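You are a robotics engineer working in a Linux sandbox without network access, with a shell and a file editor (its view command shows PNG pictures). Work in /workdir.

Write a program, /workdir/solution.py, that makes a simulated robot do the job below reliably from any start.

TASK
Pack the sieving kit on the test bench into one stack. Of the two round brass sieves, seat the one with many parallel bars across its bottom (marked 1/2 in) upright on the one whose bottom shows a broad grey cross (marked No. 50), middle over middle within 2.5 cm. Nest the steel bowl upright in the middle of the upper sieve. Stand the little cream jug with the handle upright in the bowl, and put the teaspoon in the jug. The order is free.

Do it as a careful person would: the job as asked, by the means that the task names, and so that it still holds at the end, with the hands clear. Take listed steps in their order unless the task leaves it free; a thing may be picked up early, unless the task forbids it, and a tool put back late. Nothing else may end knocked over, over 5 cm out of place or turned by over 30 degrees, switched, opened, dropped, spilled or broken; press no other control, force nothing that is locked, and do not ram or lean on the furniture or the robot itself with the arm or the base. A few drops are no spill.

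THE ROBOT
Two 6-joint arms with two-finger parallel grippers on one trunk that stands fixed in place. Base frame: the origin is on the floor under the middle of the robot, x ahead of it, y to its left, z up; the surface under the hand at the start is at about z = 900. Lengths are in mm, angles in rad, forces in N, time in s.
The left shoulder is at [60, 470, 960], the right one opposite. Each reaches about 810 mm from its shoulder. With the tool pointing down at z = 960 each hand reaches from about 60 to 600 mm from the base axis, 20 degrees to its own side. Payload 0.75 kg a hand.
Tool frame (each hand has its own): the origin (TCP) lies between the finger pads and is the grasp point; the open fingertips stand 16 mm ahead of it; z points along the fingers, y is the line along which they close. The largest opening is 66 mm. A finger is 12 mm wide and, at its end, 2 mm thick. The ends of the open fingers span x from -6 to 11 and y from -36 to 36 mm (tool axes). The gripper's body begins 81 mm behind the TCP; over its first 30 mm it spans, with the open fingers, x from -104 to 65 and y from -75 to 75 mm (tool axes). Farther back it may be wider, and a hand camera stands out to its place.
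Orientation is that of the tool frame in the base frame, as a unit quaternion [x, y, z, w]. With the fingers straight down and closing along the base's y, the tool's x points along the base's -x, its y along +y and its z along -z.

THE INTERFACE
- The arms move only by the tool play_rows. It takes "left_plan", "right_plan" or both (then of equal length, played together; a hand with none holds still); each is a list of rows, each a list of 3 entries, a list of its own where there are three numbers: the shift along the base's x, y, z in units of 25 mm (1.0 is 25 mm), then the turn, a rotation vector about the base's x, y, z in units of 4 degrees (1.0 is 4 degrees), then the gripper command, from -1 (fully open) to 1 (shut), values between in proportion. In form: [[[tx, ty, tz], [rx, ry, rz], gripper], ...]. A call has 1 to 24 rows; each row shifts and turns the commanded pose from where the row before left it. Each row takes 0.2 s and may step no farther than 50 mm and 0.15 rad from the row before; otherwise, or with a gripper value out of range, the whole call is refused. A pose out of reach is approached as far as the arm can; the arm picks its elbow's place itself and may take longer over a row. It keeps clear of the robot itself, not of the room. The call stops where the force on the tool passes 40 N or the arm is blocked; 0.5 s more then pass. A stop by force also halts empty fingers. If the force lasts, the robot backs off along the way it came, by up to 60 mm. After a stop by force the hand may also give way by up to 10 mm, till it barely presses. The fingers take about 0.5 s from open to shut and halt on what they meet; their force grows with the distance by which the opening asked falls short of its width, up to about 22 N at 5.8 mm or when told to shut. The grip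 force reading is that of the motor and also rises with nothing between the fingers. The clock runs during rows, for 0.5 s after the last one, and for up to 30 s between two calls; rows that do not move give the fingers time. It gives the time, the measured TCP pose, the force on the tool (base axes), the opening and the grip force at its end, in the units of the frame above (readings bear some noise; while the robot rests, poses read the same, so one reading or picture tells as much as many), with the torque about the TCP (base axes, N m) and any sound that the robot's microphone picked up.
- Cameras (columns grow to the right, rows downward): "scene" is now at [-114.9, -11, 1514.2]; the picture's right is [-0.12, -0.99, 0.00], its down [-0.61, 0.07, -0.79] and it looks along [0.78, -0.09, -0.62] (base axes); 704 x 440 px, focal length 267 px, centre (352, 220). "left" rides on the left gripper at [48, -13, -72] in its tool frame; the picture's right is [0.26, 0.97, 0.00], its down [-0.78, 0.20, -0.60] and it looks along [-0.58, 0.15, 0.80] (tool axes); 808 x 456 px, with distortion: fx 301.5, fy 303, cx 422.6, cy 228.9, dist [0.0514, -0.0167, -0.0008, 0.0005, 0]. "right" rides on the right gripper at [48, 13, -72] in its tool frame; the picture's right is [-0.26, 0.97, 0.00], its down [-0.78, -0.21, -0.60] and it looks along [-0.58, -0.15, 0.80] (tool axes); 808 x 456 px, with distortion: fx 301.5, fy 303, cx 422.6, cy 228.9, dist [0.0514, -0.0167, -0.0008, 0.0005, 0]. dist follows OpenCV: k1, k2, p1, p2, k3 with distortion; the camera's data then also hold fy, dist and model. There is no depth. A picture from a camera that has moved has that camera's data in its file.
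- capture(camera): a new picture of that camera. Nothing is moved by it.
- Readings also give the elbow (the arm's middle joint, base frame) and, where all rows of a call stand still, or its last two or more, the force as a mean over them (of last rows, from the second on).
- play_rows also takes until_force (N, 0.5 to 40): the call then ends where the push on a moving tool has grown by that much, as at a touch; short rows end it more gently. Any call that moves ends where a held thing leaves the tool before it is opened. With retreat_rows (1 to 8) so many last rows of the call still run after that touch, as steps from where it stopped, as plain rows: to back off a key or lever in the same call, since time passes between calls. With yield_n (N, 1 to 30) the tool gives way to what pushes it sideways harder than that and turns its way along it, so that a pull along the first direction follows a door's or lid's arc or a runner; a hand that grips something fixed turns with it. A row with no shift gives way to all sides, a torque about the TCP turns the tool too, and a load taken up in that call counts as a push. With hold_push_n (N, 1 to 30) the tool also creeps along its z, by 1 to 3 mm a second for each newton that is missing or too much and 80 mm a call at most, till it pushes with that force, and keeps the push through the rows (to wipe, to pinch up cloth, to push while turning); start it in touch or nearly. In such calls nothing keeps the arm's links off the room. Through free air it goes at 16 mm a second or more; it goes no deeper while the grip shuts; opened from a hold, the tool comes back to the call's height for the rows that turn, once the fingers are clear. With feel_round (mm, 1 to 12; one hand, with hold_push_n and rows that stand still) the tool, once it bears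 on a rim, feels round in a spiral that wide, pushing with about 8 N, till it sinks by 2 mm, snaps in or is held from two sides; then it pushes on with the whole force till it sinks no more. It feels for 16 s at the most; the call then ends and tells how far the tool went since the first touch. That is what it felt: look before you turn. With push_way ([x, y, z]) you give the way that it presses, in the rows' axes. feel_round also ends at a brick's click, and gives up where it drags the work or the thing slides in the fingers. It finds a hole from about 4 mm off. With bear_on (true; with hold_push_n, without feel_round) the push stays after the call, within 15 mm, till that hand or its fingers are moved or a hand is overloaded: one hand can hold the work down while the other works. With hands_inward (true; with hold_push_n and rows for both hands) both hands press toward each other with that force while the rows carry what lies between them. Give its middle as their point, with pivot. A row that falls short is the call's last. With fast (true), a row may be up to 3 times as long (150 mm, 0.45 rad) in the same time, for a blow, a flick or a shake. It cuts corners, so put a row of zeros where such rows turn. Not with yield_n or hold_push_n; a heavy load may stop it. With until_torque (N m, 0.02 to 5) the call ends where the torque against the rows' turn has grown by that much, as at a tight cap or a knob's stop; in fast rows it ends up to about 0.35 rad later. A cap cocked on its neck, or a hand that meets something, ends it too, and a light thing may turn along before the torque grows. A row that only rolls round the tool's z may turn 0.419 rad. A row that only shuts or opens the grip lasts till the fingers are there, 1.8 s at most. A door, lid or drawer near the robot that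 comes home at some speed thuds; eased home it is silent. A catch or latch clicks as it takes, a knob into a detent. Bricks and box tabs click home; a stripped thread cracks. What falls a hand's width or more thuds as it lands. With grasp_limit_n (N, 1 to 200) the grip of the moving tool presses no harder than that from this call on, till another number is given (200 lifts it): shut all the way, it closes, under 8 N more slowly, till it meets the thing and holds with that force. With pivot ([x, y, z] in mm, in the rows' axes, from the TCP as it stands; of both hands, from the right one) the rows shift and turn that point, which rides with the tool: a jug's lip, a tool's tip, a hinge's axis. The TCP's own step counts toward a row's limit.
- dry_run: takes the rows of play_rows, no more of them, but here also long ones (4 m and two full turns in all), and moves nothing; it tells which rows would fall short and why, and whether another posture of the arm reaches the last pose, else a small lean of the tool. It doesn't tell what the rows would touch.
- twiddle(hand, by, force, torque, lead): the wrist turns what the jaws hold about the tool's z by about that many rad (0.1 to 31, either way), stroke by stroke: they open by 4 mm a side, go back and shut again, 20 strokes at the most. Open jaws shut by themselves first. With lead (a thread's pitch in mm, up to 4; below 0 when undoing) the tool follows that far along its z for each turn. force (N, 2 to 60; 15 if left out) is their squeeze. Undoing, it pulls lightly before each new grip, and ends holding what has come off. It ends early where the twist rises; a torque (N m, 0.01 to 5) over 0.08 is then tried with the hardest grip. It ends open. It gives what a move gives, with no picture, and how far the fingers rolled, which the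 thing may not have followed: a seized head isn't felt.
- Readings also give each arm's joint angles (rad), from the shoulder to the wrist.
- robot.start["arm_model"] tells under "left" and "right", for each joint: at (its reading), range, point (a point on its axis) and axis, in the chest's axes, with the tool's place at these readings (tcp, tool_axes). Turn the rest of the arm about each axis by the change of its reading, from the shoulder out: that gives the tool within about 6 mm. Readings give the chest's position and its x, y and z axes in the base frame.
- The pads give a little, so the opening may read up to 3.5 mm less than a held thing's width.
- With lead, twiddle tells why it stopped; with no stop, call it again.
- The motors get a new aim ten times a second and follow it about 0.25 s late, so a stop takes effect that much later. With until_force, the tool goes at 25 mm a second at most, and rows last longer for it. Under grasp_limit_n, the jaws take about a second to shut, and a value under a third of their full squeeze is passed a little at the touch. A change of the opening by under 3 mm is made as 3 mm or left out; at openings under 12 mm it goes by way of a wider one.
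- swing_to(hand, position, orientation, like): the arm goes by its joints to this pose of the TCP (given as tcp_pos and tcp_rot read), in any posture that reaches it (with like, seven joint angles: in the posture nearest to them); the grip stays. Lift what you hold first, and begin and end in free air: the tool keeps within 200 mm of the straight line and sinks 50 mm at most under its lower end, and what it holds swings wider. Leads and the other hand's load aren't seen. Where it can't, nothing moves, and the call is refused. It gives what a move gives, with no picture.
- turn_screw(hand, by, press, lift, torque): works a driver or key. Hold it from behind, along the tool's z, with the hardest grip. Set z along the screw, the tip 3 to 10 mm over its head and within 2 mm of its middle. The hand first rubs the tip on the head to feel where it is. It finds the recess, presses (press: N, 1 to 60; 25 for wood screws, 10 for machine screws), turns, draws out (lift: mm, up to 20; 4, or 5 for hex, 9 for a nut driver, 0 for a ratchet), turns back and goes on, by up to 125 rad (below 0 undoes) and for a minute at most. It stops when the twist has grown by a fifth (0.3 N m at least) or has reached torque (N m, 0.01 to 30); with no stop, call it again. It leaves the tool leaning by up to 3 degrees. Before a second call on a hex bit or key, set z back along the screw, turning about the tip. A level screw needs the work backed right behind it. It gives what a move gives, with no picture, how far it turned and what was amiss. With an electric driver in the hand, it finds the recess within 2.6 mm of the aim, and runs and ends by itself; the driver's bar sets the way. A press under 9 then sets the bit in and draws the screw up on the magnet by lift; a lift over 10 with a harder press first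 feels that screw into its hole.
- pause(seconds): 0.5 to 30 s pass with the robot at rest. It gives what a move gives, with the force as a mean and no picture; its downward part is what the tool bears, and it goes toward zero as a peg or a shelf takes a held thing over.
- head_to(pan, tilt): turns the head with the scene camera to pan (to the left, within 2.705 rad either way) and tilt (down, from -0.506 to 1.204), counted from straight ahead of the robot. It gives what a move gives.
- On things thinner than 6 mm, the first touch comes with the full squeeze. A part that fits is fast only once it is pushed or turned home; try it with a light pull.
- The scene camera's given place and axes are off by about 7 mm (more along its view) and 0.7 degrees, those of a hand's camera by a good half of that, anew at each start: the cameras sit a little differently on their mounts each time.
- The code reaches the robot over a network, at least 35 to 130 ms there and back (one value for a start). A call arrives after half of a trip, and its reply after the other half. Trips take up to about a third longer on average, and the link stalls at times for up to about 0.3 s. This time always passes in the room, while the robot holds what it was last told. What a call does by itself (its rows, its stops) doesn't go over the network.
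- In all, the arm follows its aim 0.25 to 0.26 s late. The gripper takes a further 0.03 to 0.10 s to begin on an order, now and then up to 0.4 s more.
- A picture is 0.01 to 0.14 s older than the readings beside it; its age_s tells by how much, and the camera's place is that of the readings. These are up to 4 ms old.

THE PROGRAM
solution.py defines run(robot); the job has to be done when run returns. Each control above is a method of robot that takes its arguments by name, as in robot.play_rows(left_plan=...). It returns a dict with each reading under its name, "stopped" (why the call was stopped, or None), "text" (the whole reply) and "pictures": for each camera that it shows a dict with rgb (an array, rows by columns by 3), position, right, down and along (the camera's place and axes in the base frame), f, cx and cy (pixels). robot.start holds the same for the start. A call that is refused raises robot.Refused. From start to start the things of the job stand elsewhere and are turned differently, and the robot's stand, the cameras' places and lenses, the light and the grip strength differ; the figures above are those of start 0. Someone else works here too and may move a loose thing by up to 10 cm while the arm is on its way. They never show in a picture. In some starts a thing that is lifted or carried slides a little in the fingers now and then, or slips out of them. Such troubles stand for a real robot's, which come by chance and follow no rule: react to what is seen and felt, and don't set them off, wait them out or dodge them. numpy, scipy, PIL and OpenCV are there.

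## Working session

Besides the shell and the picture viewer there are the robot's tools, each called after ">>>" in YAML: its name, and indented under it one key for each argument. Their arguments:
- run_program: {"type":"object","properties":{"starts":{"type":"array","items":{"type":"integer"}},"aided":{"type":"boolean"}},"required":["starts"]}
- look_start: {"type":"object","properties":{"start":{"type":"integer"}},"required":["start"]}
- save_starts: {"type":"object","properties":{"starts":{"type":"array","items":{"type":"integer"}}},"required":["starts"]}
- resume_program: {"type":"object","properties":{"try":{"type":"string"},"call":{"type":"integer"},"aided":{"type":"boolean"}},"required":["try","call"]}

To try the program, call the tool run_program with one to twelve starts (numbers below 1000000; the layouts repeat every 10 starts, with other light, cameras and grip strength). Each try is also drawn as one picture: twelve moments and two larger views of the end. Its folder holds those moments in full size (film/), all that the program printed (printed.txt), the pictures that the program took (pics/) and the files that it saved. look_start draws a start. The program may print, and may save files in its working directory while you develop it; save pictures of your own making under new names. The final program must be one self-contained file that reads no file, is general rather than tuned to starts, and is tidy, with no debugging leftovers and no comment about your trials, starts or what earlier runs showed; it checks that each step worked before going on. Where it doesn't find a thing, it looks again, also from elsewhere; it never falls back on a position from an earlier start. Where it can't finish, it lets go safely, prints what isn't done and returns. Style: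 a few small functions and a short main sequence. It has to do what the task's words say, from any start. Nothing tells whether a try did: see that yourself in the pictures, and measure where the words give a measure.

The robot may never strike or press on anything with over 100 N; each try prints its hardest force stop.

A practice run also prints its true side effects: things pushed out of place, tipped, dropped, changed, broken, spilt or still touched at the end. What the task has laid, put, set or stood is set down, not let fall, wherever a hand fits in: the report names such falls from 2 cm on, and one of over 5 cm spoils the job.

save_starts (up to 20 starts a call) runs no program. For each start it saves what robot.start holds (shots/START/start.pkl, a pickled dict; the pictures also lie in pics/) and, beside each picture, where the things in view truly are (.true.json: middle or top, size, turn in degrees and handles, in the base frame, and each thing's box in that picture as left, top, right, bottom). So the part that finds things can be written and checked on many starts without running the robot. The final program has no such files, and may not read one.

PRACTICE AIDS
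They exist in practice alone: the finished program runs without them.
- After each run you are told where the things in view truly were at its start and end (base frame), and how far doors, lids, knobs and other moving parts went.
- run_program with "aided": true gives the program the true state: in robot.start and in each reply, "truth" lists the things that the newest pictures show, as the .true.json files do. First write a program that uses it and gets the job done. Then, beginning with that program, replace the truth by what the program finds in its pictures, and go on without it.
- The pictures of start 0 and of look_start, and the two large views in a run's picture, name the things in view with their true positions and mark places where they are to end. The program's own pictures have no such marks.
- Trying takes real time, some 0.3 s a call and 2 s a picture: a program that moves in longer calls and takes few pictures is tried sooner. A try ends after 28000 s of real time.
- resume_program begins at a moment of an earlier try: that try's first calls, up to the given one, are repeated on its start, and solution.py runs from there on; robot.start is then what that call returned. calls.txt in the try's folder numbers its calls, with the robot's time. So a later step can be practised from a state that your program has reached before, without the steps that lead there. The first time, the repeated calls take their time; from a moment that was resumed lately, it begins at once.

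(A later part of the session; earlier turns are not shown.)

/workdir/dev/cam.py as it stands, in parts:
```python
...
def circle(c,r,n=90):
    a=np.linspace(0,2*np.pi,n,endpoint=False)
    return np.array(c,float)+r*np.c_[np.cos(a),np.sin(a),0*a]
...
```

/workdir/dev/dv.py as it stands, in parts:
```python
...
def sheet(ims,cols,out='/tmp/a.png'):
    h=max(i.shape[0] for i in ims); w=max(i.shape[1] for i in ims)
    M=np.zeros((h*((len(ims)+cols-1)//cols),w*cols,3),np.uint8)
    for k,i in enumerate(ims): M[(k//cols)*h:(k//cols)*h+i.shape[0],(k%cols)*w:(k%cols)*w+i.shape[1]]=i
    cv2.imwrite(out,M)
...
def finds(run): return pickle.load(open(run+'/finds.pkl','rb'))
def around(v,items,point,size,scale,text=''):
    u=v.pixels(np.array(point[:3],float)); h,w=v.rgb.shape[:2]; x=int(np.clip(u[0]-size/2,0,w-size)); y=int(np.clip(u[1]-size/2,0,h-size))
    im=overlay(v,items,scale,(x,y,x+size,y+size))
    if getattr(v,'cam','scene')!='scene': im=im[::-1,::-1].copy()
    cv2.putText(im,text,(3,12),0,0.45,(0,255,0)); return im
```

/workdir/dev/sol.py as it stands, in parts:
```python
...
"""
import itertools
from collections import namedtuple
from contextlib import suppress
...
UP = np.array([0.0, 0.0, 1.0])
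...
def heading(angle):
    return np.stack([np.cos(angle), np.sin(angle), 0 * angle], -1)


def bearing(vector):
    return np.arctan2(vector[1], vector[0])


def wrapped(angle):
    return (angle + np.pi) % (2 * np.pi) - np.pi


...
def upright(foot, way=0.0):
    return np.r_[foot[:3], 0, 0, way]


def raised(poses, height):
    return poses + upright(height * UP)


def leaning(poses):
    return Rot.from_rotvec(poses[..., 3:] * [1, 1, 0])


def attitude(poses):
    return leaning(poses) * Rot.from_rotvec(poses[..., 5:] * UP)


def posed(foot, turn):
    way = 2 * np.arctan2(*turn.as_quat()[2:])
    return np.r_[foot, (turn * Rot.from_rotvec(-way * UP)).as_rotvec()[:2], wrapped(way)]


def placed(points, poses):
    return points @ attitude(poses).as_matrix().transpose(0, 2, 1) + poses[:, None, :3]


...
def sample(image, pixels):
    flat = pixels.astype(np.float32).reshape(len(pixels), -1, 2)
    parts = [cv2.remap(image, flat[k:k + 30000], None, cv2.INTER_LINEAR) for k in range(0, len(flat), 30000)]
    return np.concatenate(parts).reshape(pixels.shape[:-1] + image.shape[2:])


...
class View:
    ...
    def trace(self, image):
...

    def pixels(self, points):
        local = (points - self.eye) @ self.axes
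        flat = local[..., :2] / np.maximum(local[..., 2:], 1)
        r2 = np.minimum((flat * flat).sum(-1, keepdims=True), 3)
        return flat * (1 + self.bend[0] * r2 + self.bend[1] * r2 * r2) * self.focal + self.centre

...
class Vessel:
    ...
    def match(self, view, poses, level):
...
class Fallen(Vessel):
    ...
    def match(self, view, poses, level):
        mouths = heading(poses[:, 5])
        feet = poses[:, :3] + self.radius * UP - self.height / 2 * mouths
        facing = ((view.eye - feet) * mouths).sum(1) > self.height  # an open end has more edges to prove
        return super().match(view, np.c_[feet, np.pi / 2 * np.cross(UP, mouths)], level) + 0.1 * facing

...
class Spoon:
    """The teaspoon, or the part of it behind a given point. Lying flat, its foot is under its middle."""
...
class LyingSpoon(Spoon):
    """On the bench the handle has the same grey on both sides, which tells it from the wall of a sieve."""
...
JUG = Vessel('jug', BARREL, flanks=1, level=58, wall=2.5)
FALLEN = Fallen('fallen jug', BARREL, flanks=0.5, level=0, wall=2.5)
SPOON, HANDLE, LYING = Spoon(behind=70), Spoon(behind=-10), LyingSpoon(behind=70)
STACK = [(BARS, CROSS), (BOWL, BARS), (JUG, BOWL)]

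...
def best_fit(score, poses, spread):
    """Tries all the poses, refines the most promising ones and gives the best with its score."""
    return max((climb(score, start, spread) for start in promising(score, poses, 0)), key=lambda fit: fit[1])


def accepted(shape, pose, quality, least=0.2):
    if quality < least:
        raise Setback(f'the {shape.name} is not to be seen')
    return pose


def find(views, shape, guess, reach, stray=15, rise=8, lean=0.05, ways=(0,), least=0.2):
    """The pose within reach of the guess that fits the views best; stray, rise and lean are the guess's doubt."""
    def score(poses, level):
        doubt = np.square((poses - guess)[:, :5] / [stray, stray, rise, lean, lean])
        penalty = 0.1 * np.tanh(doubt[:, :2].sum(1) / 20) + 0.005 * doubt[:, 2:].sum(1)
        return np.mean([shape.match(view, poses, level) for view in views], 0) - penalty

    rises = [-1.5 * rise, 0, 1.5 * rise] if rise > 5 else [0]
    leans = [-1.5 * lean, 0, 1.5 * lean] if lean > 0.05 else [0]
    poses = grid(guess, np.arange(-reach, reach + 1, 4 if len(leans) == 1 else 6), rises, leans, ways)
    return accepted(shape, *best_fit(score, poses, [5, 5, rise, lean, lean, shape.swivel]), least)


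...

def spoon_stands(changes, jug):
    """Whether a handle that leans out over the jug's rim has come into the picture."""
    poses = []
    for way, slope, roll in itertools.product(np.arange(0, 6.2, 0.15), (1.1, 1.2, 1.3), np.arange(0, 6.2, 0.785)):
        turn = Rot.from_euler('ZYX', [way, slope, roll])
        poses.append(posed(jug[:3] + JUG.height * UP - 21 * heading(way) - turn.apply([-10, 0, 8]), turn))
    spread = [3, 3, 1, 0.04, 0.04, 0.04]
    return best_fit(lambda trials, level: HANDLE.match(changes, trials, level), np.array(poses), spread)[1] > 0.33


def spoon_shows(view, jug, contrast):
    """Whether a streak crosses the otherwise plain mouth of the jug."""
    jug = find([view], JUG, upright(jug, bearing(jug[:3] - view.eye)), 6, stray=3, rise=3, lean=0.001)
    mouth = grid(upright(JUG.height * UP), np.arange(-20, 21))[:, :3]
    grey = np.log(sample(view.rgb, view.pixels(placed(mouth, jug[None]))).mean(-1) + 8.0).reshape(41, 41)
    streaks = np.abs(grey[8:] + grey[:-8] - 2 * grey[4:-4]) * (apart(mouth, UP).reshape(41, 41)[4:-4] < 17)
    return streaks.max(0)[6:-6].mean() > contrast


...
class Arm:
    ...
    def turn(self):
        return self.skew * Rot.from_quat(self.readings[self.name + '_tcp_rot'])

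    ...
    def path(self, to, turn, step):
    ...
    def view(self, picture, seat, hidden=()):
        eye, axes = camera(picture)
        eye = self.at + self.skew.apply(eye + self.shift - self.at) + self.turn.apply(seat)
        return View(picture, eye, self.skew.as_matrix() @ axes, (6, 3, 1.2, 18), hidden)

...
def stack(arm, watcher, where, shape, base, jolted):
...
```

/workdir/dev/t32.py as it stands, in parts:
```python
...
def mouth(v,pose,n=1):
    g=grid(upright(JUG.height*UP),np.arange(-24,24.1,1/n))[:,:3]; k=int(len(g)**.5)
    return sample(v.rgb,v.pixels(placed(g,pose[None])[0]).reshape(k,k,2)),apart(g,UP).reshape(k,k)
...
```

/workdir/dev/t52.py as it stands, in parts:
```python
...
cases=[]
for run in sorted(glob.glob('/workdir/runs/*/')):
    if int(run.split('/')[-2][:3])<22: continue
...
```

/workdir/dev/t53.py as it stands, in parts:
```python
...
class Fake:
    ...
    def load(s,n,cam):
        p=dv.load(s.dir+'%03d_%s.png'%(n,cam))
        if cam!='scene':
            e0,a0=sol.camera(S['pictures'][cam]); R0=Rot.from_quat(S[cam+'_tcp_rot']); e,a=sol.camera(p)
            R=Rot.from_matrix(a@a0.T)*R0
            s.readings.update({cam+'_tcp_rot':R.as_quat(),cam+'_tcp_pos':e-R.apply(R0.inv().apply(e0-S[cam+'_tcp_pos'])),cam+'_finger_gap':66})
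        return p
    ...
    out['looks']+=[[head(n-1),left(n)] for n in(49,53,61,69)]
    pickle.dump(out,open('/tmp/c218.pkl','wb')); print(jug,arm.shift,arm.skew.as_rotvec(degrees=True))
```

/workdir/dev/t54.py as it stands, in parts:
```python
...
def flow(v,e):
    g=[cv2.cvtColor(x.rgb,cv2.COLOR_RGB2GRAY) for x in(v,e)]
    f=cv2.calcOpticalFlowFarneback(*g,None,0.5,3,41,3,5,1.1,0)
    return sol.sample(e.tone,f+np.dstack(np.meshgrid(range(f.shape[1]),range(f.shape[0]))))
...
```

```bash
cd /workdir; cat > dev/t56.py <<'E'
import sys,glob,numpy as np,cv2,pickle,time
sys.path.insert(0,'/workdir/dev'); import sol,dv,t54
from multiprocessing import Pool
cv2.setNumThreads(1)
cases=[c for c in pickle.load(open('/tmp/cases.pkl','rb')) if c[1] in(0,1)]
def sil(t,g=1): return lambda d: np.repeat(g*t*np.tanh(np.linalg.norm(d,axis=2,keepdims=True)/t),3,2).astype(np.float32)
def sq(t,g): return lambda d: np.repeat(g*(1-np.exp(-(d*d).sum(2,keepdims=True)/t**2)),3,2).astype(np.float32)
I=lambda d:d
VAR={'w-sil.15':(I,sil(.15)),'w-sq.1':(I,sq(.1,.15)),'w-sq.15':(I,sq(.15,.2)),'both-sq.1':(sq(.1,.15),sq(.1,.15))}
def job(c):
    run,k,f,eh,ew,jug=c; out={}; rng=np.random.default_rng(1)
    E=[dv.view(run,eh),dv.view(run,ew)]
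    true=f['truth'][0]+jug['pose'][:3]-jug['truth'][0]
    offs=[np.zeros(3)]+[np.r_[30*sol.heading(a)[:2],rng.normal()*6] for a in rng.uniform(0,6.28)+np.array([0,2.1,4.2])]
    V=[dv.view(run,v) for v in f['views']]; D=[v.tone-t54.flow(v,e) for v,e in zip(V,E)]
    for name,fs in VAR.items():
        for v,d,fn in zip(V,D,fs): v.trace(fn(d))
        res=[]
        for o in offs:
            g=f['guess'].copy()
            if o.any(): g[:3]=true-sol.attitude(g).apply([0,0,7])+o
            q={}; acc=sol.accepted; sol.accepted=lambda s,p,qq,l: (q.update(q=qq),p)[1]
            p=sol.find(V,sol.SPOON,g,44,stray=15); sol.accepted=acc
            e=p[:3]+sol.attitude(p).apply([0,0,7])-true
            res.append((np.hypot(*e[:2]),e[2],q['q'],*[sol.SPOON.match(v,p[None],2)[0] for v in V]))
        out[name]=res
    return out
if __name__=='__main__':
    R=Pool(2).map(job,cases)
    for n in VAR:
        B=np.array([r[n] for r in R]).reshape(-1,5)
        print(n,'xy p50/90/max',np.percentile(B[:,0],[50,90,100]).round(),'|z|',np.percentile(abs(B[:,1]),[50,90,100]).round(),'q min/10/50',np.percentile(B[:,2],[0,10,50]).round(2),'bad',(B[:,0]>13).sum(),'of',len(B),'head',np.percentile(B[:,3],[0,50]).round(2),'hand',np.percentile(B[:,4],[0,50]).round(2))
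E
time python3 dev/t56.py
```

```text
w-sil.15 xy p50/90/max [ 4. 10. 17.] |z| [ 2.  7. 25.] q min/10/50 [0.19 0.21 0.33] bad 4 of 128 head [0.23 0.43] hand [0.05 0.25]
w-sq.1 xy p50/90/max [ 4.  9. 30.] |z| [ 2.  7. 21.] q min/10/50 [0.18 0.21 0.33] bad 3 of 128 head [0.26 0.43] hand [0.04 0.23]
w-sq.15 xy p50/90/max [ 4.  9. 31.] |z| [ 2.  8. 23.] q min/10/50 [0.2  0.22 0.33] bad 4 of 128 head [0.24 0.43] hand [0.06 0.27]
both-sq.1 xy p50/90/max [ 4. 10. 25.] |z| [ 2. 10. 16.] q min/10/50 [0.16 0.21 0.27] bad 7 of 128 head [0.22 0.34] hand [0.06 0.24]
real	2m2.774s
user	3m59.149s
sys	0m0.880s
```

```bash
cd /workdir; cat > dev/t57.py <<'E'
import sys,glob,numpy as np,cv2,pickle,time
sys.path.insert(0,'/workdir/dev'); import sol,dv,t54
cases=[c for c in pickle.load(open('/tmp/cases.pkl','rb')) if c[1] in(0,1)]
sol.accepted=lambda s,p,qq,l: (Q.update(q=qq),p)[1]; Q={}
out=[]
def one(V,E,g,true,tag):
    for v,e in zip(V,E):
        d=v.tone-t54.flow(v,e); v.trace(d); v.rgb=np.clip(128+400*d,0,255).astype(np.uint8)
    p=sol.find(V,sol.SPOON,g,44,stray=15); e=p[:3]+sol.attitude(p).apply([0,0,7])-true
    V[0].cam='scene'; V[1].cam='left'
    ims=[dv.around(V[0],[(sol.SPOON,p)],p,90,3,tag)[:,80:190],dv.around(V[1],[(sol.SPOON,p)],p,150,1.8,'%.2f'%Q['q'])[:,80:190]]
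    cv2.putText(ims[1],str(e.round().astype(int)),(0,265),0,0.4,(0,255,255))
    out.append((Q['q']-abs(e[2])/60,np.hstack([i[:270] for i in ims])))
for run,k,f,eh,ew,jug in cases:
    one([dv.view(run,v) for v in f['views']],[dv.view(run,eh),dv.view(run,ew)],f['guess'],f['truth'][0]+jug['pose'][:3]-jug['truth'][0],run.split('/')[-2][:3]+run.split('start')[-1])
out.sort(key=lambda o:o[0]); out=out[:9]+out[-2:]
C=pickle.load(open('/tmp/c218.pkl','rb')); jug=C['jug']; yaw=sol.bearing(jug[:3]-[60,-470,0])+0.4
fit=np.r_[15*sol.heading(yaw)+78*sol.UP,1.36*sol.heading(yaw-np.pi/2)[:2],yaw+np.pi]
for V,h in zip(C['looks'],(115,115,92)):
    g=sol.raised(sol.upright(jug)+fit,h); one(V,[C['eh'],C['ew']],g,g[:3],'218')
dv.sheet([o[1] for o in out],7)
E
python3 dev/t57.py
```

```text
(no output)
```

View /tmp/a.png

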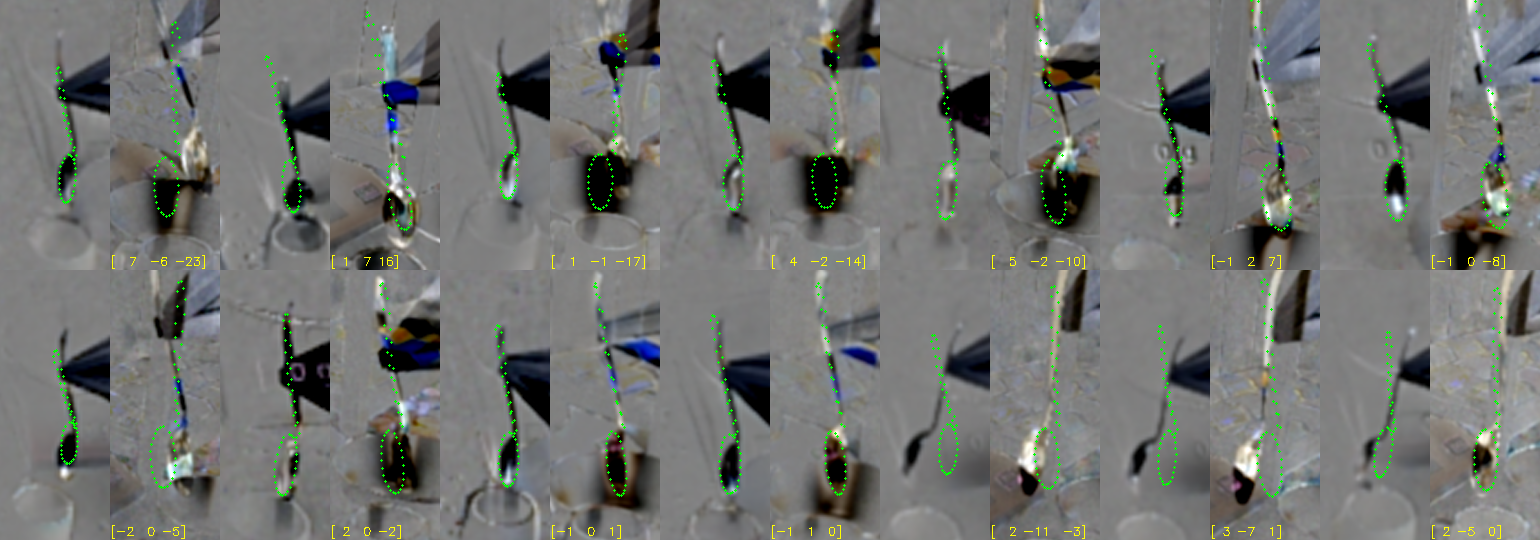

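```bash
cd /workdir; cat > dev/t58.py <<'E'
import sys,glob,numpy as np,cv2,pickle,time,copy
sys.path.insert(0,'/workdir/dev'); import sol,dv,t54
from scipy.spatial.transform import Rotation as Rot
from multiprocessing import Pool
cv2.setNumThreads(1)
cases=[c for c in pickle.load(open('/tmp/cases.pkl','rb')) if c[1] in(0,1)]
sol.accepted=lambda s,p,qq,l: (Q.update(q=qq),p)[1]; Q={}
def views(V,E):
    D=[copy.copy(v) for v in V]
    for d,e in zip(D,E): d.trace(d.tone-t54.flow(d,e))
    return dict(h=V[0],w=V[1],H=D[0],W=D[1])
def pivot(p,a):
    A=sol.attitude(p); R=Rot.from_rotvec(a*A.apply([0,1,0])); c=p[:3]+A.apply([-40,0,7])
    return sol.posed(c+R.apply(p[:3]-c),R*A)
def tip(p): return p[:3]+sol.attitude(p).apply([60,0,6])
VAR=eval(sys.argv[1]) if len(sys.argv)>1 else {}
def job(c):
    run,k,f,eh,ew,jug=c; out={}; rng=np.random.default_rng(1)
    W=views([dv.view(run,v) for v in f['views']],[dv.view(run,eh),dv.view(run,ew)])
    T=f['truth'][1]; t=np.radians(T['tilt'])
    true=f['truth'][0]+jug['pose'][:3]-jug['truth'][0]+60*(np.cos(t)*sol.heading(np.radians(T['yaw']))-np.sin(t)*sol.UP)
    G=[f['guess']]+[pivot(f['guess'],a)+sol.upright(np.r_[10*sol.heading(rng.uniform(0,6.28))[:2],0]) for a in(-0.4,0.4)]
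    for name,(use,kw) in VAR.items():
        res=[]
        for g in G:
            t=time.time(); p=sol.find([W[u] for u in use],sol.SPOON,g,**kw); e=tip(p)-true
            res.append((np.hypot(*e[:2]),e[2],Q['q'],time.time()-t))
        out[name]=res
    return out
if __name__=='__main__':
    R=Pool(2).map(job,cases)
    for n in VAR:
        A=np.array([r[n] for r in R])
        for lab,B in(('own',A[:,0]),('piv',A[:,1:].reshape(-1,4))):
            print(n,lab,'tip p50/90/max',np.percentile(B[:,0],[50,90,100]).round(),'|z|',np.percentile(abs(B[:,1]),[50,90,100]).round(),'q',np.percentile(B[:,2],[0,10,50]).round(2),'bad',(B[:,0]>13).sum(),'of',len(B),'t %.1f'%B[:,3].mean())
E
time python3 dev/t58.py "{'old':('Hw',dict(reach=28,stray=8)),'Hw':('Hw',dict(reach=30,stray=12,lean=0.2)),'HW':('HW',dict(reach=30,stray=12,lean=0.2)),'HWw':('HWw',dict(reach=30,stray=12,lean=0.2))}"
```

```text
old own tip p50/90/max [ 4. 22. 27.] |z| [ 2. 17. 40.] q [0.24 0.27 0.36] bad 6 of 32 t 0.4
old piv tip p50/90/max [36. 53. 69.] |z| [ 9. 20. 34.] q [0.04 0.07 0.12] bad 63 of 64 t 0.4
Hw own tip p50/90/max [ 5. 21. 38.] |z| [ 2. 12. 26.] q [0.27 0.3  0.38] bad 7 of 32 t 0.4
Hw piv tip p50/90/max [ 5. 27. 63.] |z| [ 3. 10. 26.] q [0.23 0.25 0.35] bad 19 of 64 t 0.4
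HW own tip p50/90/max [ 3. 23. 31.] |z| [ 2.  7. 22.] q [0.24 0.29 0.38] bad 5 of 32 t 0.4
HW piv tip p50/90/max [ 4. 26. 49.] |z| [ 2. 10. 31.] q [0.07 0.23 0.33] bad 12 of 64 t 0.4
HWw own tip p50/90/max [ 4. 20. 38.] |z| [ 2. 13. 26.] q [0.27 0.28 0.34] bad 5 of 32 t 0.6
HWw piv tip p50/90/max [ 4. 27. 53.] |z| [ 2.  9. 27.] q [0.19 0.22 0.31] bad 15 of 64 t 0.6
real	1m35.972s
user	3m8.177s
sys	0m0.773s
```

```bash
cd /workdir; cat > dev/t59.py <<'E'
import sys; A=sys.argv[1:]; sys.argv=sys.argv[:1]
from t58 import *
use,kw=A[0],eval(A[1]); out=[]
def job(c):
    run,k,f,eh,ew,jug=c
    V=[dv.view(run,v) for v in f['views']]; W=views(V,[dv.view(run,eh),dv.view(run,ew)])
    T=f['truth'][1]; t=np.radians(T['tilt']); mid=f['truth'][0]+jug['pose'][:3]-jug['truth'][0]
    true=mid+60*(np.cos(t)*sol.heading(np.radians(T['yaw']))-np.sin(t)*sol.UP)
    p=sol.find([W[u] for u in use],sol.SPOON,f['guess'],**kw); e=tip(p)-true; ims=[]
    for v,size,s in zip(V,(90,150),(3,1.8)):
        v.rgb=v.rgb.copy()
        for x in(mid,true): cv2.circle(v.rgb,tuple(v.pixels(x).round().astype(int)),1,(255,0,0),-1)
        ims.append(dv.around(v,[(sol.SPOON,p)],p,size,s)[:270,80:190].copy())
    cv2.putText(ims[1],str(e.round().astype(int)),(0,265),0,0.4,(0,255,255)); cv2.putText(ims[0],run.split('/')[-2][:3]+run.split('start')[-1]+'%d t%d'%(k,T['tilt']),(0,265),0,0.4,(0,255,255))
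    return -np.hypot(*e[:2]),np.hstack(ims)
if __name__=='__main__':
    out=sorted(Pool(2).map(job,cases),key=lambda o:o[0]); dv.sheet([o[1] for o in out[:7]],7)
E
cd dev; python3 t59.py HW "dict(reach=30,stray=12,lean=0.2)"
```

```text
(no output)
```

View /tmp/a.png

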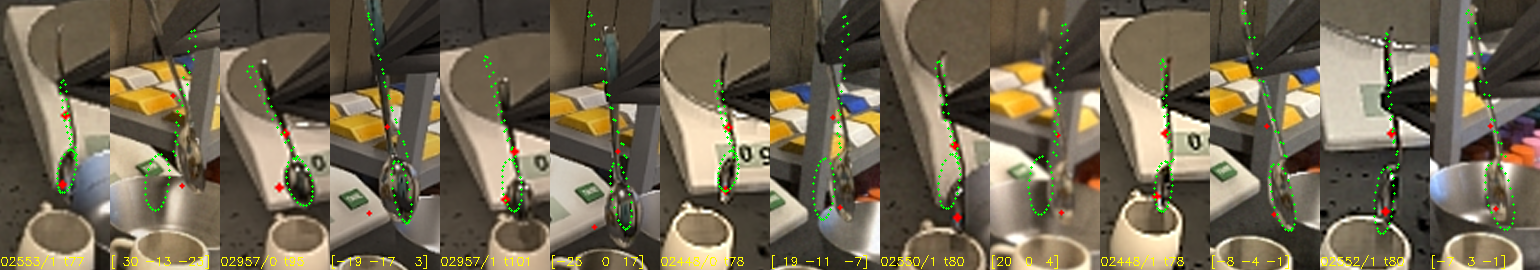

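```bash
cd /workdir; cat > dev/t60.py <<'E'
import sys,glob,numpy as np,cv2,pickle,re,inspect
sys.path.insert(0,'/workdir/dev'); import sol,dv
src=inspect.getsource(sol.spoon_shows).replace('return streaks.max(0)[6:-6].mean() > contrast','return streaks.max(0)[6:-6].mean(),grey,jug'); exec(src,sol.__dict__)
out=[]
for run in sorted(glob.glob('/workdir/runs/*/')):
    if int(run.split('/')[-2][:3])<20: continue
    try: F=dv.finds(run); L=pickle.load(open(run+'log.pkl','rb'))
    except Exception: continue
    for f in F:
        if f['kind']=='find' and f['shape']=='jug' and len(f['views'])==1 and f['k'].get('rise')==10 and f['q']>0.35 and f['truth'] and f['truth'][1]['tilt']<10:
            T=L[f['views'][0]['n']][2].get('truth') or []
            sp=[t for t in T if 'spoon' in t['name']]
            inside=bool(sp) and sp[0]['centre'][2]>945 and np.linalg.norm(np.array(sp[0]['centre'][:2])-f['truth'][0][:2])<40
            v=dv.view(run,f['views'][0]); p=f['pose']; R=sol.leaning(p).inv()
            v.eye=p[:3]+R.apply(v.eye-p[:3]); v.axes=R.as_matrix()@v.axes
            s,g,j=sol.spoon_shows(v,p,0); u=v.pixels(j[:3]+[0,0,75]).astype(int)
            out.append((inside,s,run.split('/')[-2][:3]+run.split('start')[-1],g,cv2.getRectSubPix(v.rgb,(200,200),(float(u[0]),float(u[1])))))
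pickle.dump(out,open('/tmp/mouth.pkl','wb'))
P=sorted([o for o in out if o[0]],key=lambda o:o[1]); N=sorted([o for o in out if not o[0]],key=lambda o:-o[1])
print('in ',[round(float(o[1]),2) for o in P]); print('out',[round(float(o[1]),2) for o in N])
ims=[]
for o in P[:8]+N[:8]:
    im=o[4][::-1,::-1,::-1].copy(); cv2.putText(im,'%s %.2f'%(o[2],o[1]),(3,12),0,0.45,(0,255,0)); ims.append(im)
dv.sheet(ims,8)
E
python3 dev/t60.py
```

```text
in  [0.14, 0.16, 0.2, 0.2, 0.23, 0.24, 0.28, 0.39, 0.46, 0.47, 0.48, 0.49, 0.5, 0.5, 0.51, 0.52, 0.54, 0.55, 0.56, 0.76, 0.77, 0.84, 0.86, 0.91, 0.94, 0.97, 0.97, 0.98, 1.08, 1.12, 1.16, 1.18, 1.22, 1.23, 1.23, 1.24, 1.25, 1.28, 1.29, 1.32, 1.33, 1.33, 1.34, 1.39, 1.4, 1.43, 1.53, 2.07]
out [0.34, 0.31, 0.3, 0.3, 0.29, 0.26, 0.26, 0.25, 0.25, 0.23, 0.23, 0.23, 0.23, 0.21, 0.2, 0.19, 0.19, 0.19, 0.19, 0.19, 0.18, 0.18, 0.18, 0.17, 0.17, 0.16, 0.16, 0.15, 0.15, 0.13, 0.12, 0.11]
```

View /tmp/a.png

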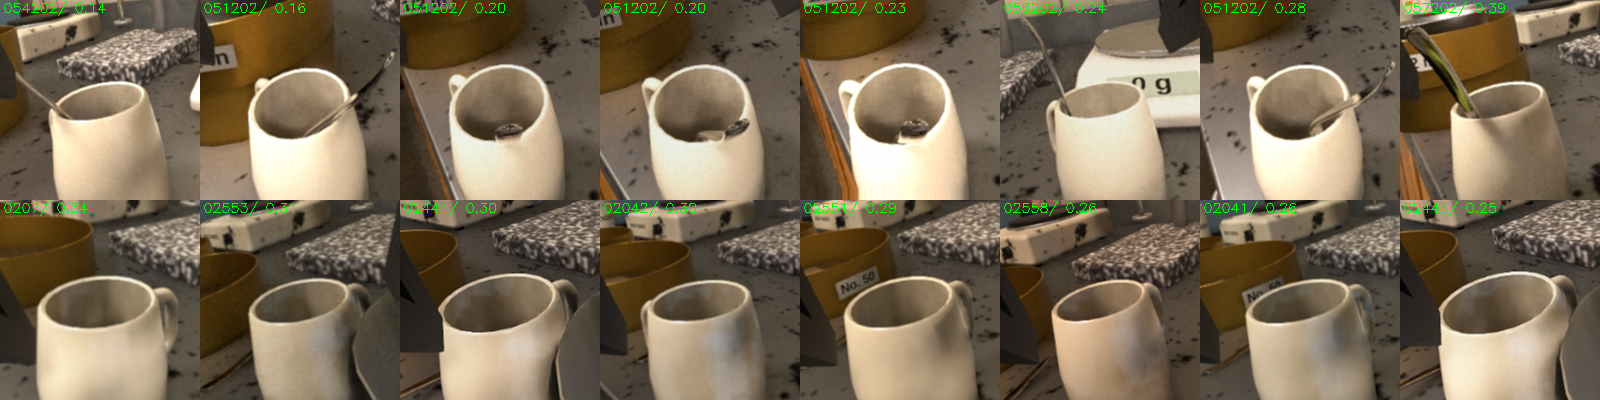

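```bash
cd /workdir; cat > dev/t61.py <<'E'
import sys; A=sys.argv[1:]; sys.argv=sys.argv[:1]
from t58 import *
cases=[c for c in cases if c[2]['truth'][1]['tilt']<90]
def pinched(views,guess,reach=32,stray=12,swing=0.25,rise=6,lean=0.04,slack=0):
    A=sol.attitude(guess); pinch=guess[:3]+A.apply([-40,0,7])
    def poses(t):
        R=A*Rot.from_rotvec(t[:,3:]); way=2*np.arctan2(*R.as_quat().T[2:])
        return np.c_[pinch+t[:,:3]-R.apply([-40,0,7]),(R*Rot.from_rotvec(-way[:,None]*sol.UP)).as_rotvec()[:,:2],way]
    def score(t,level):
        d=np.square(t/[stray,stray,rise,2*lean,swing,lean]); P=poses(t)
        s=[sol.SPOON.match(v,P,level) for v in views]
        if slack: s[0]=np.max([s[0]]+[sol.SPOON.match(views[0],P+sol.upright(k*slack*n),level) for k in(-1,1)],0)
        return np.mean(s,0)-0.1*np.tanh(d[:,:2].sum(1)/20)-0.005*d[:,2:].sum(1)
    n=np.cross(*[pinch-v.eye for v in views[:2]]); n/=np.linalg.norm(n)
    a=np.arange(-reach,reach+1,4); T=np.stack(np.meshgrid(a,a,[-9,0,9],0,np.arange(-0.6,0.61,0.1),0),-1).reshape(-1,6)
    t,q=sol.best_fit(score,T,[4,4,rise,lean,0.06,lean]); return poses(t[None])[0],q
VAR=eval(A[0]) if A else {}
def job(c):
    run,k,f,eh,ew,jug=c; out={}; rng=np.random.default_rng(1)
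    W=views([dv.view(run,v) for v in f['views']],[dv.view(run,eh),dv.view(run,ew)])
    T=f['truth'][1]; t=np.radians(T['tilt'])
    true=f['truth'][0]+jug['pose'][:3]-jug['truth'][0]+60*(np.cos(t)*sol.heading(np.radians(T['yaw']))-np.sin(t)*sol.UP)
    G=[f['guess']]+[pivot(f['guess'],a)+sol.upright(np.r_[10*sol.heading(rng.uniform(0,6.28))[:2],0]) for a in(-0.4,0.4)]
    for name,(use,kw) in VAR.items():
        res=[]
        for g in G:
            t=time.time(); p,q=pinched([W[u] for u in use],g,**kw); e=tip(p)-true
            res.append((np.hypot(*e[:2]),e[2],q,time.time()-t))
        out[name]=res
    return out
if __name__=='__main__':
    R=Pool(2).map(job,cases)
    for n in VAR:
        B=np.array([r[n] for r in R]).reshape(-1,4)
        print(n,'tip p50/90/max',np.percentile(B[:,0],[50,90,100]).round(),'|z|',np.percentile(abs(B[:,1]),[50,90,100]).round(),'q',np.percentile(B[:,2],[0,10,50]).round(2),'bad',(B[:,0]>13).sum(),'of',len(B),'t %.1f'%B[:,3].mean())
E
cd dev; time python3 t61.py "{'Hw':('Hw',{}),'HW':('HW',{}),'HWw':('HWw',{}),'HW3':('HW',dict(slack=3.5)),'HWw3':('HWw',dict(slack=3.5))}"
```

```text
Hw tip p50/90/max [ 4. 11. 16.] |z| [ 2. 12. 17.] q [0.17 0.27 0.36] bad 3 of 90 t 0.7
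HW tip p50/90/max [ 3.  7. 27.] |z| [ 1.  5. 22.] q [0.18 0.26 0.35] bad 4 of 90 t 0.7
HWw tip p50/90/max [ 4. 10. 22.] |z| [ 1.  7. 23.] q [0.14 0.25 0.32] bad 6 of 90 t 0.9
HW3 tip p50/90/max [ 3. 10. 32.] |z| [ 1.  8. 23.] q [0.19 0.26 0.35] bad 5 of 90 t 1.2
HWw3 tip p50/90/max [ 4. 11. 24.] |z| [ 2.  7. 22.] q [0.17 0.25 0.32] bad 3 of 90 t 1.5
real	4m2.113s
user	7m28.273s
sys	0m0.840s
```

```bash
cd /workdir/dev; python3 - <<'E'
s=open('t61.py').read()
s=s.replace("slack=0):","slack=0,parts='SS'):").replace("s=[sol.SPOON.match(v,P,level) for v in views]","s=[dict(S=sol.SPOON,h=NECK,g=sol.HANDLE)[k].match(v,P,level) for k,v in zip(parts,views)]").replace("def pinched","NECK=sol.Spoon(30)\ndef pinched")
s=s.replace("'t %.1f'%B[:,3].mean())","[cases[i//3][0][-12:-1]+'/%d'%cases[i//3][1] for i in np.nonzero(B[:,0]>13)[0]])")
open('t61.py','w').write(s)
E
time python3 t61.py "{'HW Sh':('HW',dict(parts='Sh')),'HWw ShS':('HWw',dict(parts='ShS')),'HHWw SShS':('HHWw',dict(parts='SShS')),'HW':('HW',{})}"
```

```text
HW Sh tip p50/90/max [  4.   7. 109.] |z| [ 2.  6. 76.] q [0.24 0.3  0.41] bad 3 of 90 ['025_start51/1', '025_start52/1', '029_start62/1']
HWw ShS tip p50/90/max [ 3.  6. 25.] |z| [ 1.  5. 19.] q [0.17 0.3  0.36] bad 2 of 90 ['025_start53/1', '025_start53/1']
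HHWw SShS tip p50/90/max [ 3.  6. 13.] |z| [ 2.  8. 12.] q [0.2  0.29 0.37] bad 1 of 90 ['025_start53/1']
HW tip p50/90/max [ 3.  8. 26.] |z| [ 1.  6. 22.] q [0.18 0.24 0.35] bad 6 of 90 ['024_start48/0', '024_start48/1', '025_start50/1', '025_start53/1', '025_start53/1', '025_start53/1']/workdir/dev/t61.py:15: RuntimeWarning: invalid value encountered in divide
  n=np.cross(*[pinch-v.eye for v in views[:2]]); n/=np.linalg.norm(n)
/workdir/dev/t61.py:15: RuntimeWarning: invalid value encountered in divide
  n=np.cross(*[pinch-v.eye for v in views[:2]]); n/=np.linalg.norm(n)

real	2m30.491s
user	4m40.787s
sys	0m0.819s
```

```bash
cd /workdir/dev; python3 - <<'E'
p='sol.py'; s=open(p).read()
def rep(a,b):
    global s
    assert s.count(a)==1,a
    s=s.replace(a,b)
rep("import itertools\n","import copy\nimport itertools\n")
rep('''def posed(foot, turn):
    way = 2 * np.arctan2(*turn.as_quat()[2:])
    return np.r_[foot, (turn * Rot.from_rotvec(-way * UP)).as_rotvec()[:2], wrapped(way)]
''','''def posed(feet, turns):
    ways = 2 * np.arctan2(turns.as_quat()[..., 2:3], turns.as_quat()[..., 3:])
    return np.concatenate([feet, (turns * Rot.from_rotvec(-ways * UP)).as_rotvec()[..., :2], wrapped(ways)], -1)
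''')
rep('''    def pixels(self, points):
''','''    def since(self, earlier):
        """This view with only the edges that an earlier one from nearly the same place lacks."""
        greys = [cv2.cvtColor(view.rgb, cv2.COLOR_RGB2GRAY) for view in (self, earlier)]
        flow = cv2.calcOpticalFlowFarneback(*greys, None, 0.5, 3, 41, 3, 5, 1.1, 0)
        view = copy.copy(self)
        view.trace(self.tone - sample(earlier.tone, flow + np.dstack(np.indices(greys[0].shape)[::-1])))
        return view

    def pixels(self, points):
''')
rep("SPOON, HANDLE, LYING = Spoon(behind=70), Spoon(behind=-10), LyingSpoon(behind=70)","SPOON, STEM, HANDLE, LYING = Spoon(behind=70), Spoon(behind=30), Spoon(behind=-10), LyingSpoon(behind=70)")
a=s.index("def spoon_stands"); b=s.index("def spoon_shows")
s=s[:a]+'''def find_pinched(head, hand, changes, guess):
    """The pose of the held spoon, which may have swung in the pinch; its scoop is easily mistaken from the side."""
    def poses(trials):
        turns = attitude(guess) * Rot.from_rotvec(trials[:, 3:])
        return posed(placed(PINCH, guess[None])[0] + trials[:, :3] - turns.apply(PINCH), turns)

    def score(trials, level):
        doubt, tried = np.square(trials / [12, 12, 6, 0.08, 0.25, 0.04]), poses(trials)
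        side = STEM.match(changes, tried, level) + SPOON.match(hand, tried, level)
        return SPOON.match(head, tried, level) / 2 + side / 4 - penalty(doubt)

    trials = np.meshgrid(np.arange(-32, 33, 4), np.arange(-32, 33, 4), [-9, 0, 9], 0, np.arange(-0.6, 0.7, 0.1), 0)
    best, quality = best_fit(score, np.stack(trials, -1).reshape(-1, 6), [4, 4, 6, 0.04, 0.06, 0.04])
    return accepted(SPOON, poses(best[None])[0], quality)


def spoon_stands(changes, jug):
    """Whether a handle that leans out over the jug's rim has come into all the pictures."""
    def score(poses, level):
        return np.min([HANDLE.match(view, poses, level) for view in changes], 0)

    angles = np.array(list(itertools.product(np.arange(0, 6.2, 0.15), (1.1, 1.2, 1.3), np.arange(0, 6.2, 0.785))))
    turns = Rot.from_euler('ZYX', angles)
    feet = jug[:3] + JUG.height * UP - 21 * heading(angles[:, 0]) - turns.apply([-10, 0, 8])
    return best_fit(score, posed(feet, turns), [3, 3, 1, 0.04, 0.04, 0.04])[1] > 0.3


'''+s[b:]
rep('''def find(views, shape, guess''','''def penalty(doubt):
    return 0.1 * np.tanh(doubt[:, :2].sum(1) / 20) + 0.005 * doubt[:, 2:].sum(1)


def find(views, shape, guess''')
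rep('''        penalty = 0.1 * np.tanh(doubt[:, :2].sum(1) / 20) + 0.005 * doubt[:, 2:].sum(1)
        return np.mean([shape.match(view, poses, level) for view in views], 0) - penalty
''','''        return np.mean([shape.match(view, poses, level) for view in views], 0) - penalty(doubt)
''')
rep("STACK = [","PINCH = np.array([[-40, 0, 7]])  # where the fingers hold the spoon\nSTACK = [")
open(p,'w').write(s)
E
cat > t62.py <<'E'
import sys; sys.argv=sys.argv[:1]
from t58 import *
bf=sol.best_fit
def best_fit(*a): r=bf(*a); Q['r']=r; return r
sol.best_fit=best_fit
allc=pickle.load(open('/tmp/cases.pkl','rb'))
def job(c):
    run,k,f,eh,ew,jug=c; E=[dv.view(run,eh),dv.view(run,ew)]; V=[dv.view(run,v) for v in f['views']]; D=[v.since(e) for v,e in zip(V,E)]
    if k=='stands':
        sol.spoon_stands(D,jug['pose']); q=Q['r'][1]
        sol.spoon_stands([D[0],V[1].since(V[1])],jug['pose'])
        neg=[]
        for o in([50,0,0],[-50,0,0],[0,60,0]): sol.spoon_stands(D,jug['pose']+sol.upright(np.array(o))); neg.append(Q['r'][1])
        return k,q,max(neg)
    if k==2:
        p=sol.find(D,sol.HANDLE,f['guess'],16,stray=5); return k,Q['q'],np.linalg.norm((p-f['guess'])[:3]),f['q']
if __name__=='__main__':
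    R=Pool(2).map(job,[c for c in allc if c[1] in(2,'stands')])
    for k in(2,'stands'): print(k,*np.array([r[1:] for r in R if r[0]==k]).T.round(2).tolist(),sep='\n')
    C=pickle.load(open('/tmp/c218.pkl','rb')); jug=C['jug']; yaw=sol.bearing(jug[:3]-[60,-470,0])+0.4; E=[C['eh'],C['ew']]
    fit=np.r_[15*sol.heading(yaw)+78*sol.UP,1.36*sol.heading(yaw-np.pi/2)[:2],yaw+np.pi]; ims=[]
    for V,h in zip(C['looks'],(115,115,92,0,None)):
        D=[v.since(e) for v,e in zip(V,E)]
        if h is None: sol.spoon_stands(D,jug); p=Q['r'][0]; print('218 stands',Q['r'][1])
        else:
            g=sol.raised(sol.upright(jug)+fit,h)
            p=sol.find_pinched(D[0],V[1],D[1],g) if h else sol.find(D,sol.HANDLE,g,16,stray=5); print(h,'q %.2f'%Q['q'],'tip',(tip(p)-jug[:3]).round(),'nominal',(tip(g)-jug[:3]).round())
        V[0].cam='scene'; V[1].cam='left'
        ims+=[dv.around(v,[(sol.SPOON,p)],p,size,s)[:270,65:205] for v,size,s in zip(V,(90,150),(3,1.8))]
    dv.sheet(ims,10)
E
python3 t62.py
```

```text
2
[0.56, 0.32, 0.39, 0.39, 0.35, 0.4, 0.51, 0.41, 0.37, 0.45, 0.39, 0.38, 0.3, 0.34, 0.62, 0.41]
[3.9, 16.17, 13.46, 9.36, 10.13, 8.12, 5.38, 12.51, 9.57, 3.06, 13.21, 7.51, 9.9, 18.31, 7.13, 12.44]
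[0.58, 0.38, 0.31, 0.45, 0.39, 0.32, 0.48, 0.39, 0.39, 0.36, 0.4, 0.42, 0.32, 0.42, 0.62, 0.38]
stands
[0.41, 0.47, 0.38, 0.46, 0.38, 0.47, 0.46, 0.4, 0.29, 0.29, 0.46, 0.36, 0.57, 0.51, 0.38, 0.53]
[0.46, 0.37, 0.33, 0.41, 0.35, 0.45, 0.53, 0.38, 0.34, 0.3, 0.43, 0.39, 0.52, 0.53, 0.51, 0.44]Traceback (most recent call last):
  File "/workdir/dev/t62.py", line 27, in <module>
    p=sol.find_pinched(D[0],V[1],D[1],g) if h else sol.find(D,sol.HANDLE,g,16,stray=5); print(h,'q %.2f'%Q['q'],'tip',(tip(p)-jug[:3]).round(),'nominal',(tip(g)-jug[:3]).round())
      ~~~~~~~~~~~~~~~~^^^^^^^^^^^^^^^^^^
  File "/workdir/dev/sol.py", line 438, in find_pinched
    return accepted(SPOON, poses(best[None])[0], quality)
TypeError: <lambda>() missing 1 required positional argument: 'l'
```

View /tmp/a.png

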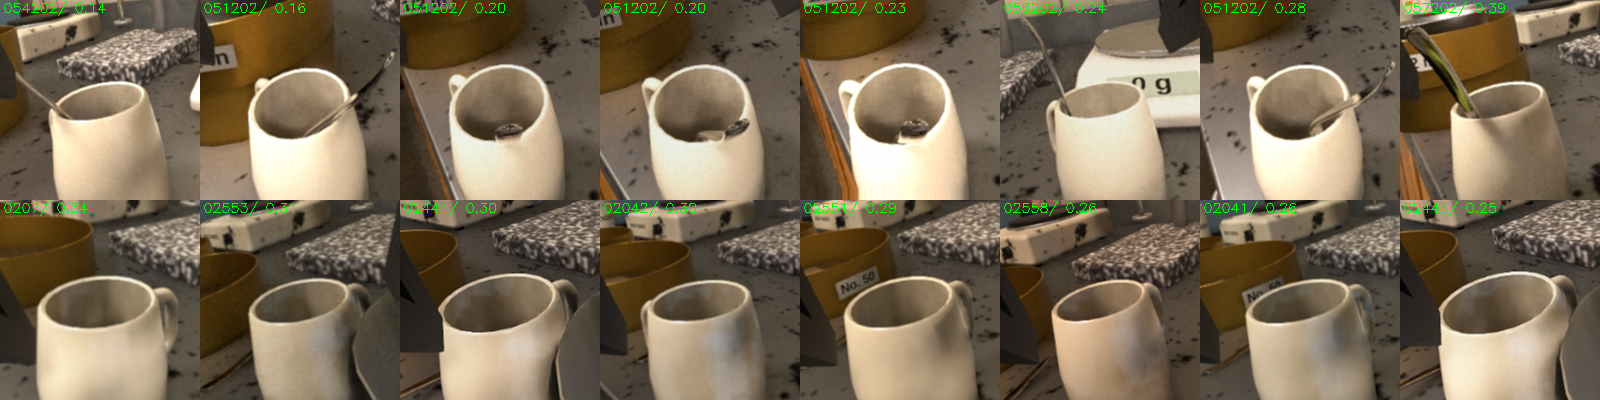

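```bash
cd /workdir/dev; sed -i 's/lambda s,p,qq,l:/lambda s,p,qq,l=0:/' t58.py; python3 - <<'E'
s=open('t62.py').read()
a=s.index("        sol.spoon_stands([D[0],V[1].since"); b=s.index("    if k==2:")
s=s[:a]+"""        each=[]
        for d in D: sol.spoon_stands([d],jug['pose']); each.append(Q['r'][1])
        # a true negative: the spoon still high in the fingers is replaced by the picture before the pick
        return k,q,*each
"""+s[b:]
s=s.replace("print('218 stands',Q['r'][1])","print('218 stands',Q['r'][1],[(sol.spoon_stands([d],jug),Q['r'][1])[1] for d in D])").replace("if c[1] in(2,'stands')","if c[1]=='stands'").replace("for k in(2,'stands')","for k in['stands']")
open('t62.py','w').write(s)
E
python3 t62.py
```

```text
stands
[0.4, 0.47, 0.39, 0.47, 0.39, 0.48, 0.45, 0.42, 0.31, 0.27, 0.49, 0.4, 0.54, 0.47, 0.45, 0.52]
[0.85, 0.79, 0.74, 0.67, 0.67, 0.63, 0.87, 0.68, 0.62, 0.61, 0.84, 0.71, 0.85, 0.71, 0.66, 0.72]
[0.42, 0.52, 0.38, 0.55, 0.43, 0.53, 0.45, 0.41, 0.19, 0.31, 0.49, 0.51, 0.55, 0.57, 0.45, 0.52]
115 q 0.49 tip [ 12.  20. 136.] nominal [ -2.  -3. 136.]
115 q 0.43 tip [ 20.  15. 133.] nominal [ -2.  -3. 136.]
92 q 0.34 tip [ 14.  12. 121.] nominal [ -2.  -3. 113.]
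0 q 0.25 tip [14. -5. 36.] nominal [-2. -3. 21.]
218 stands 0.11459017641659759 [np.float64(0.5502796270572516), np.float64(0.12177744287836191)]
```

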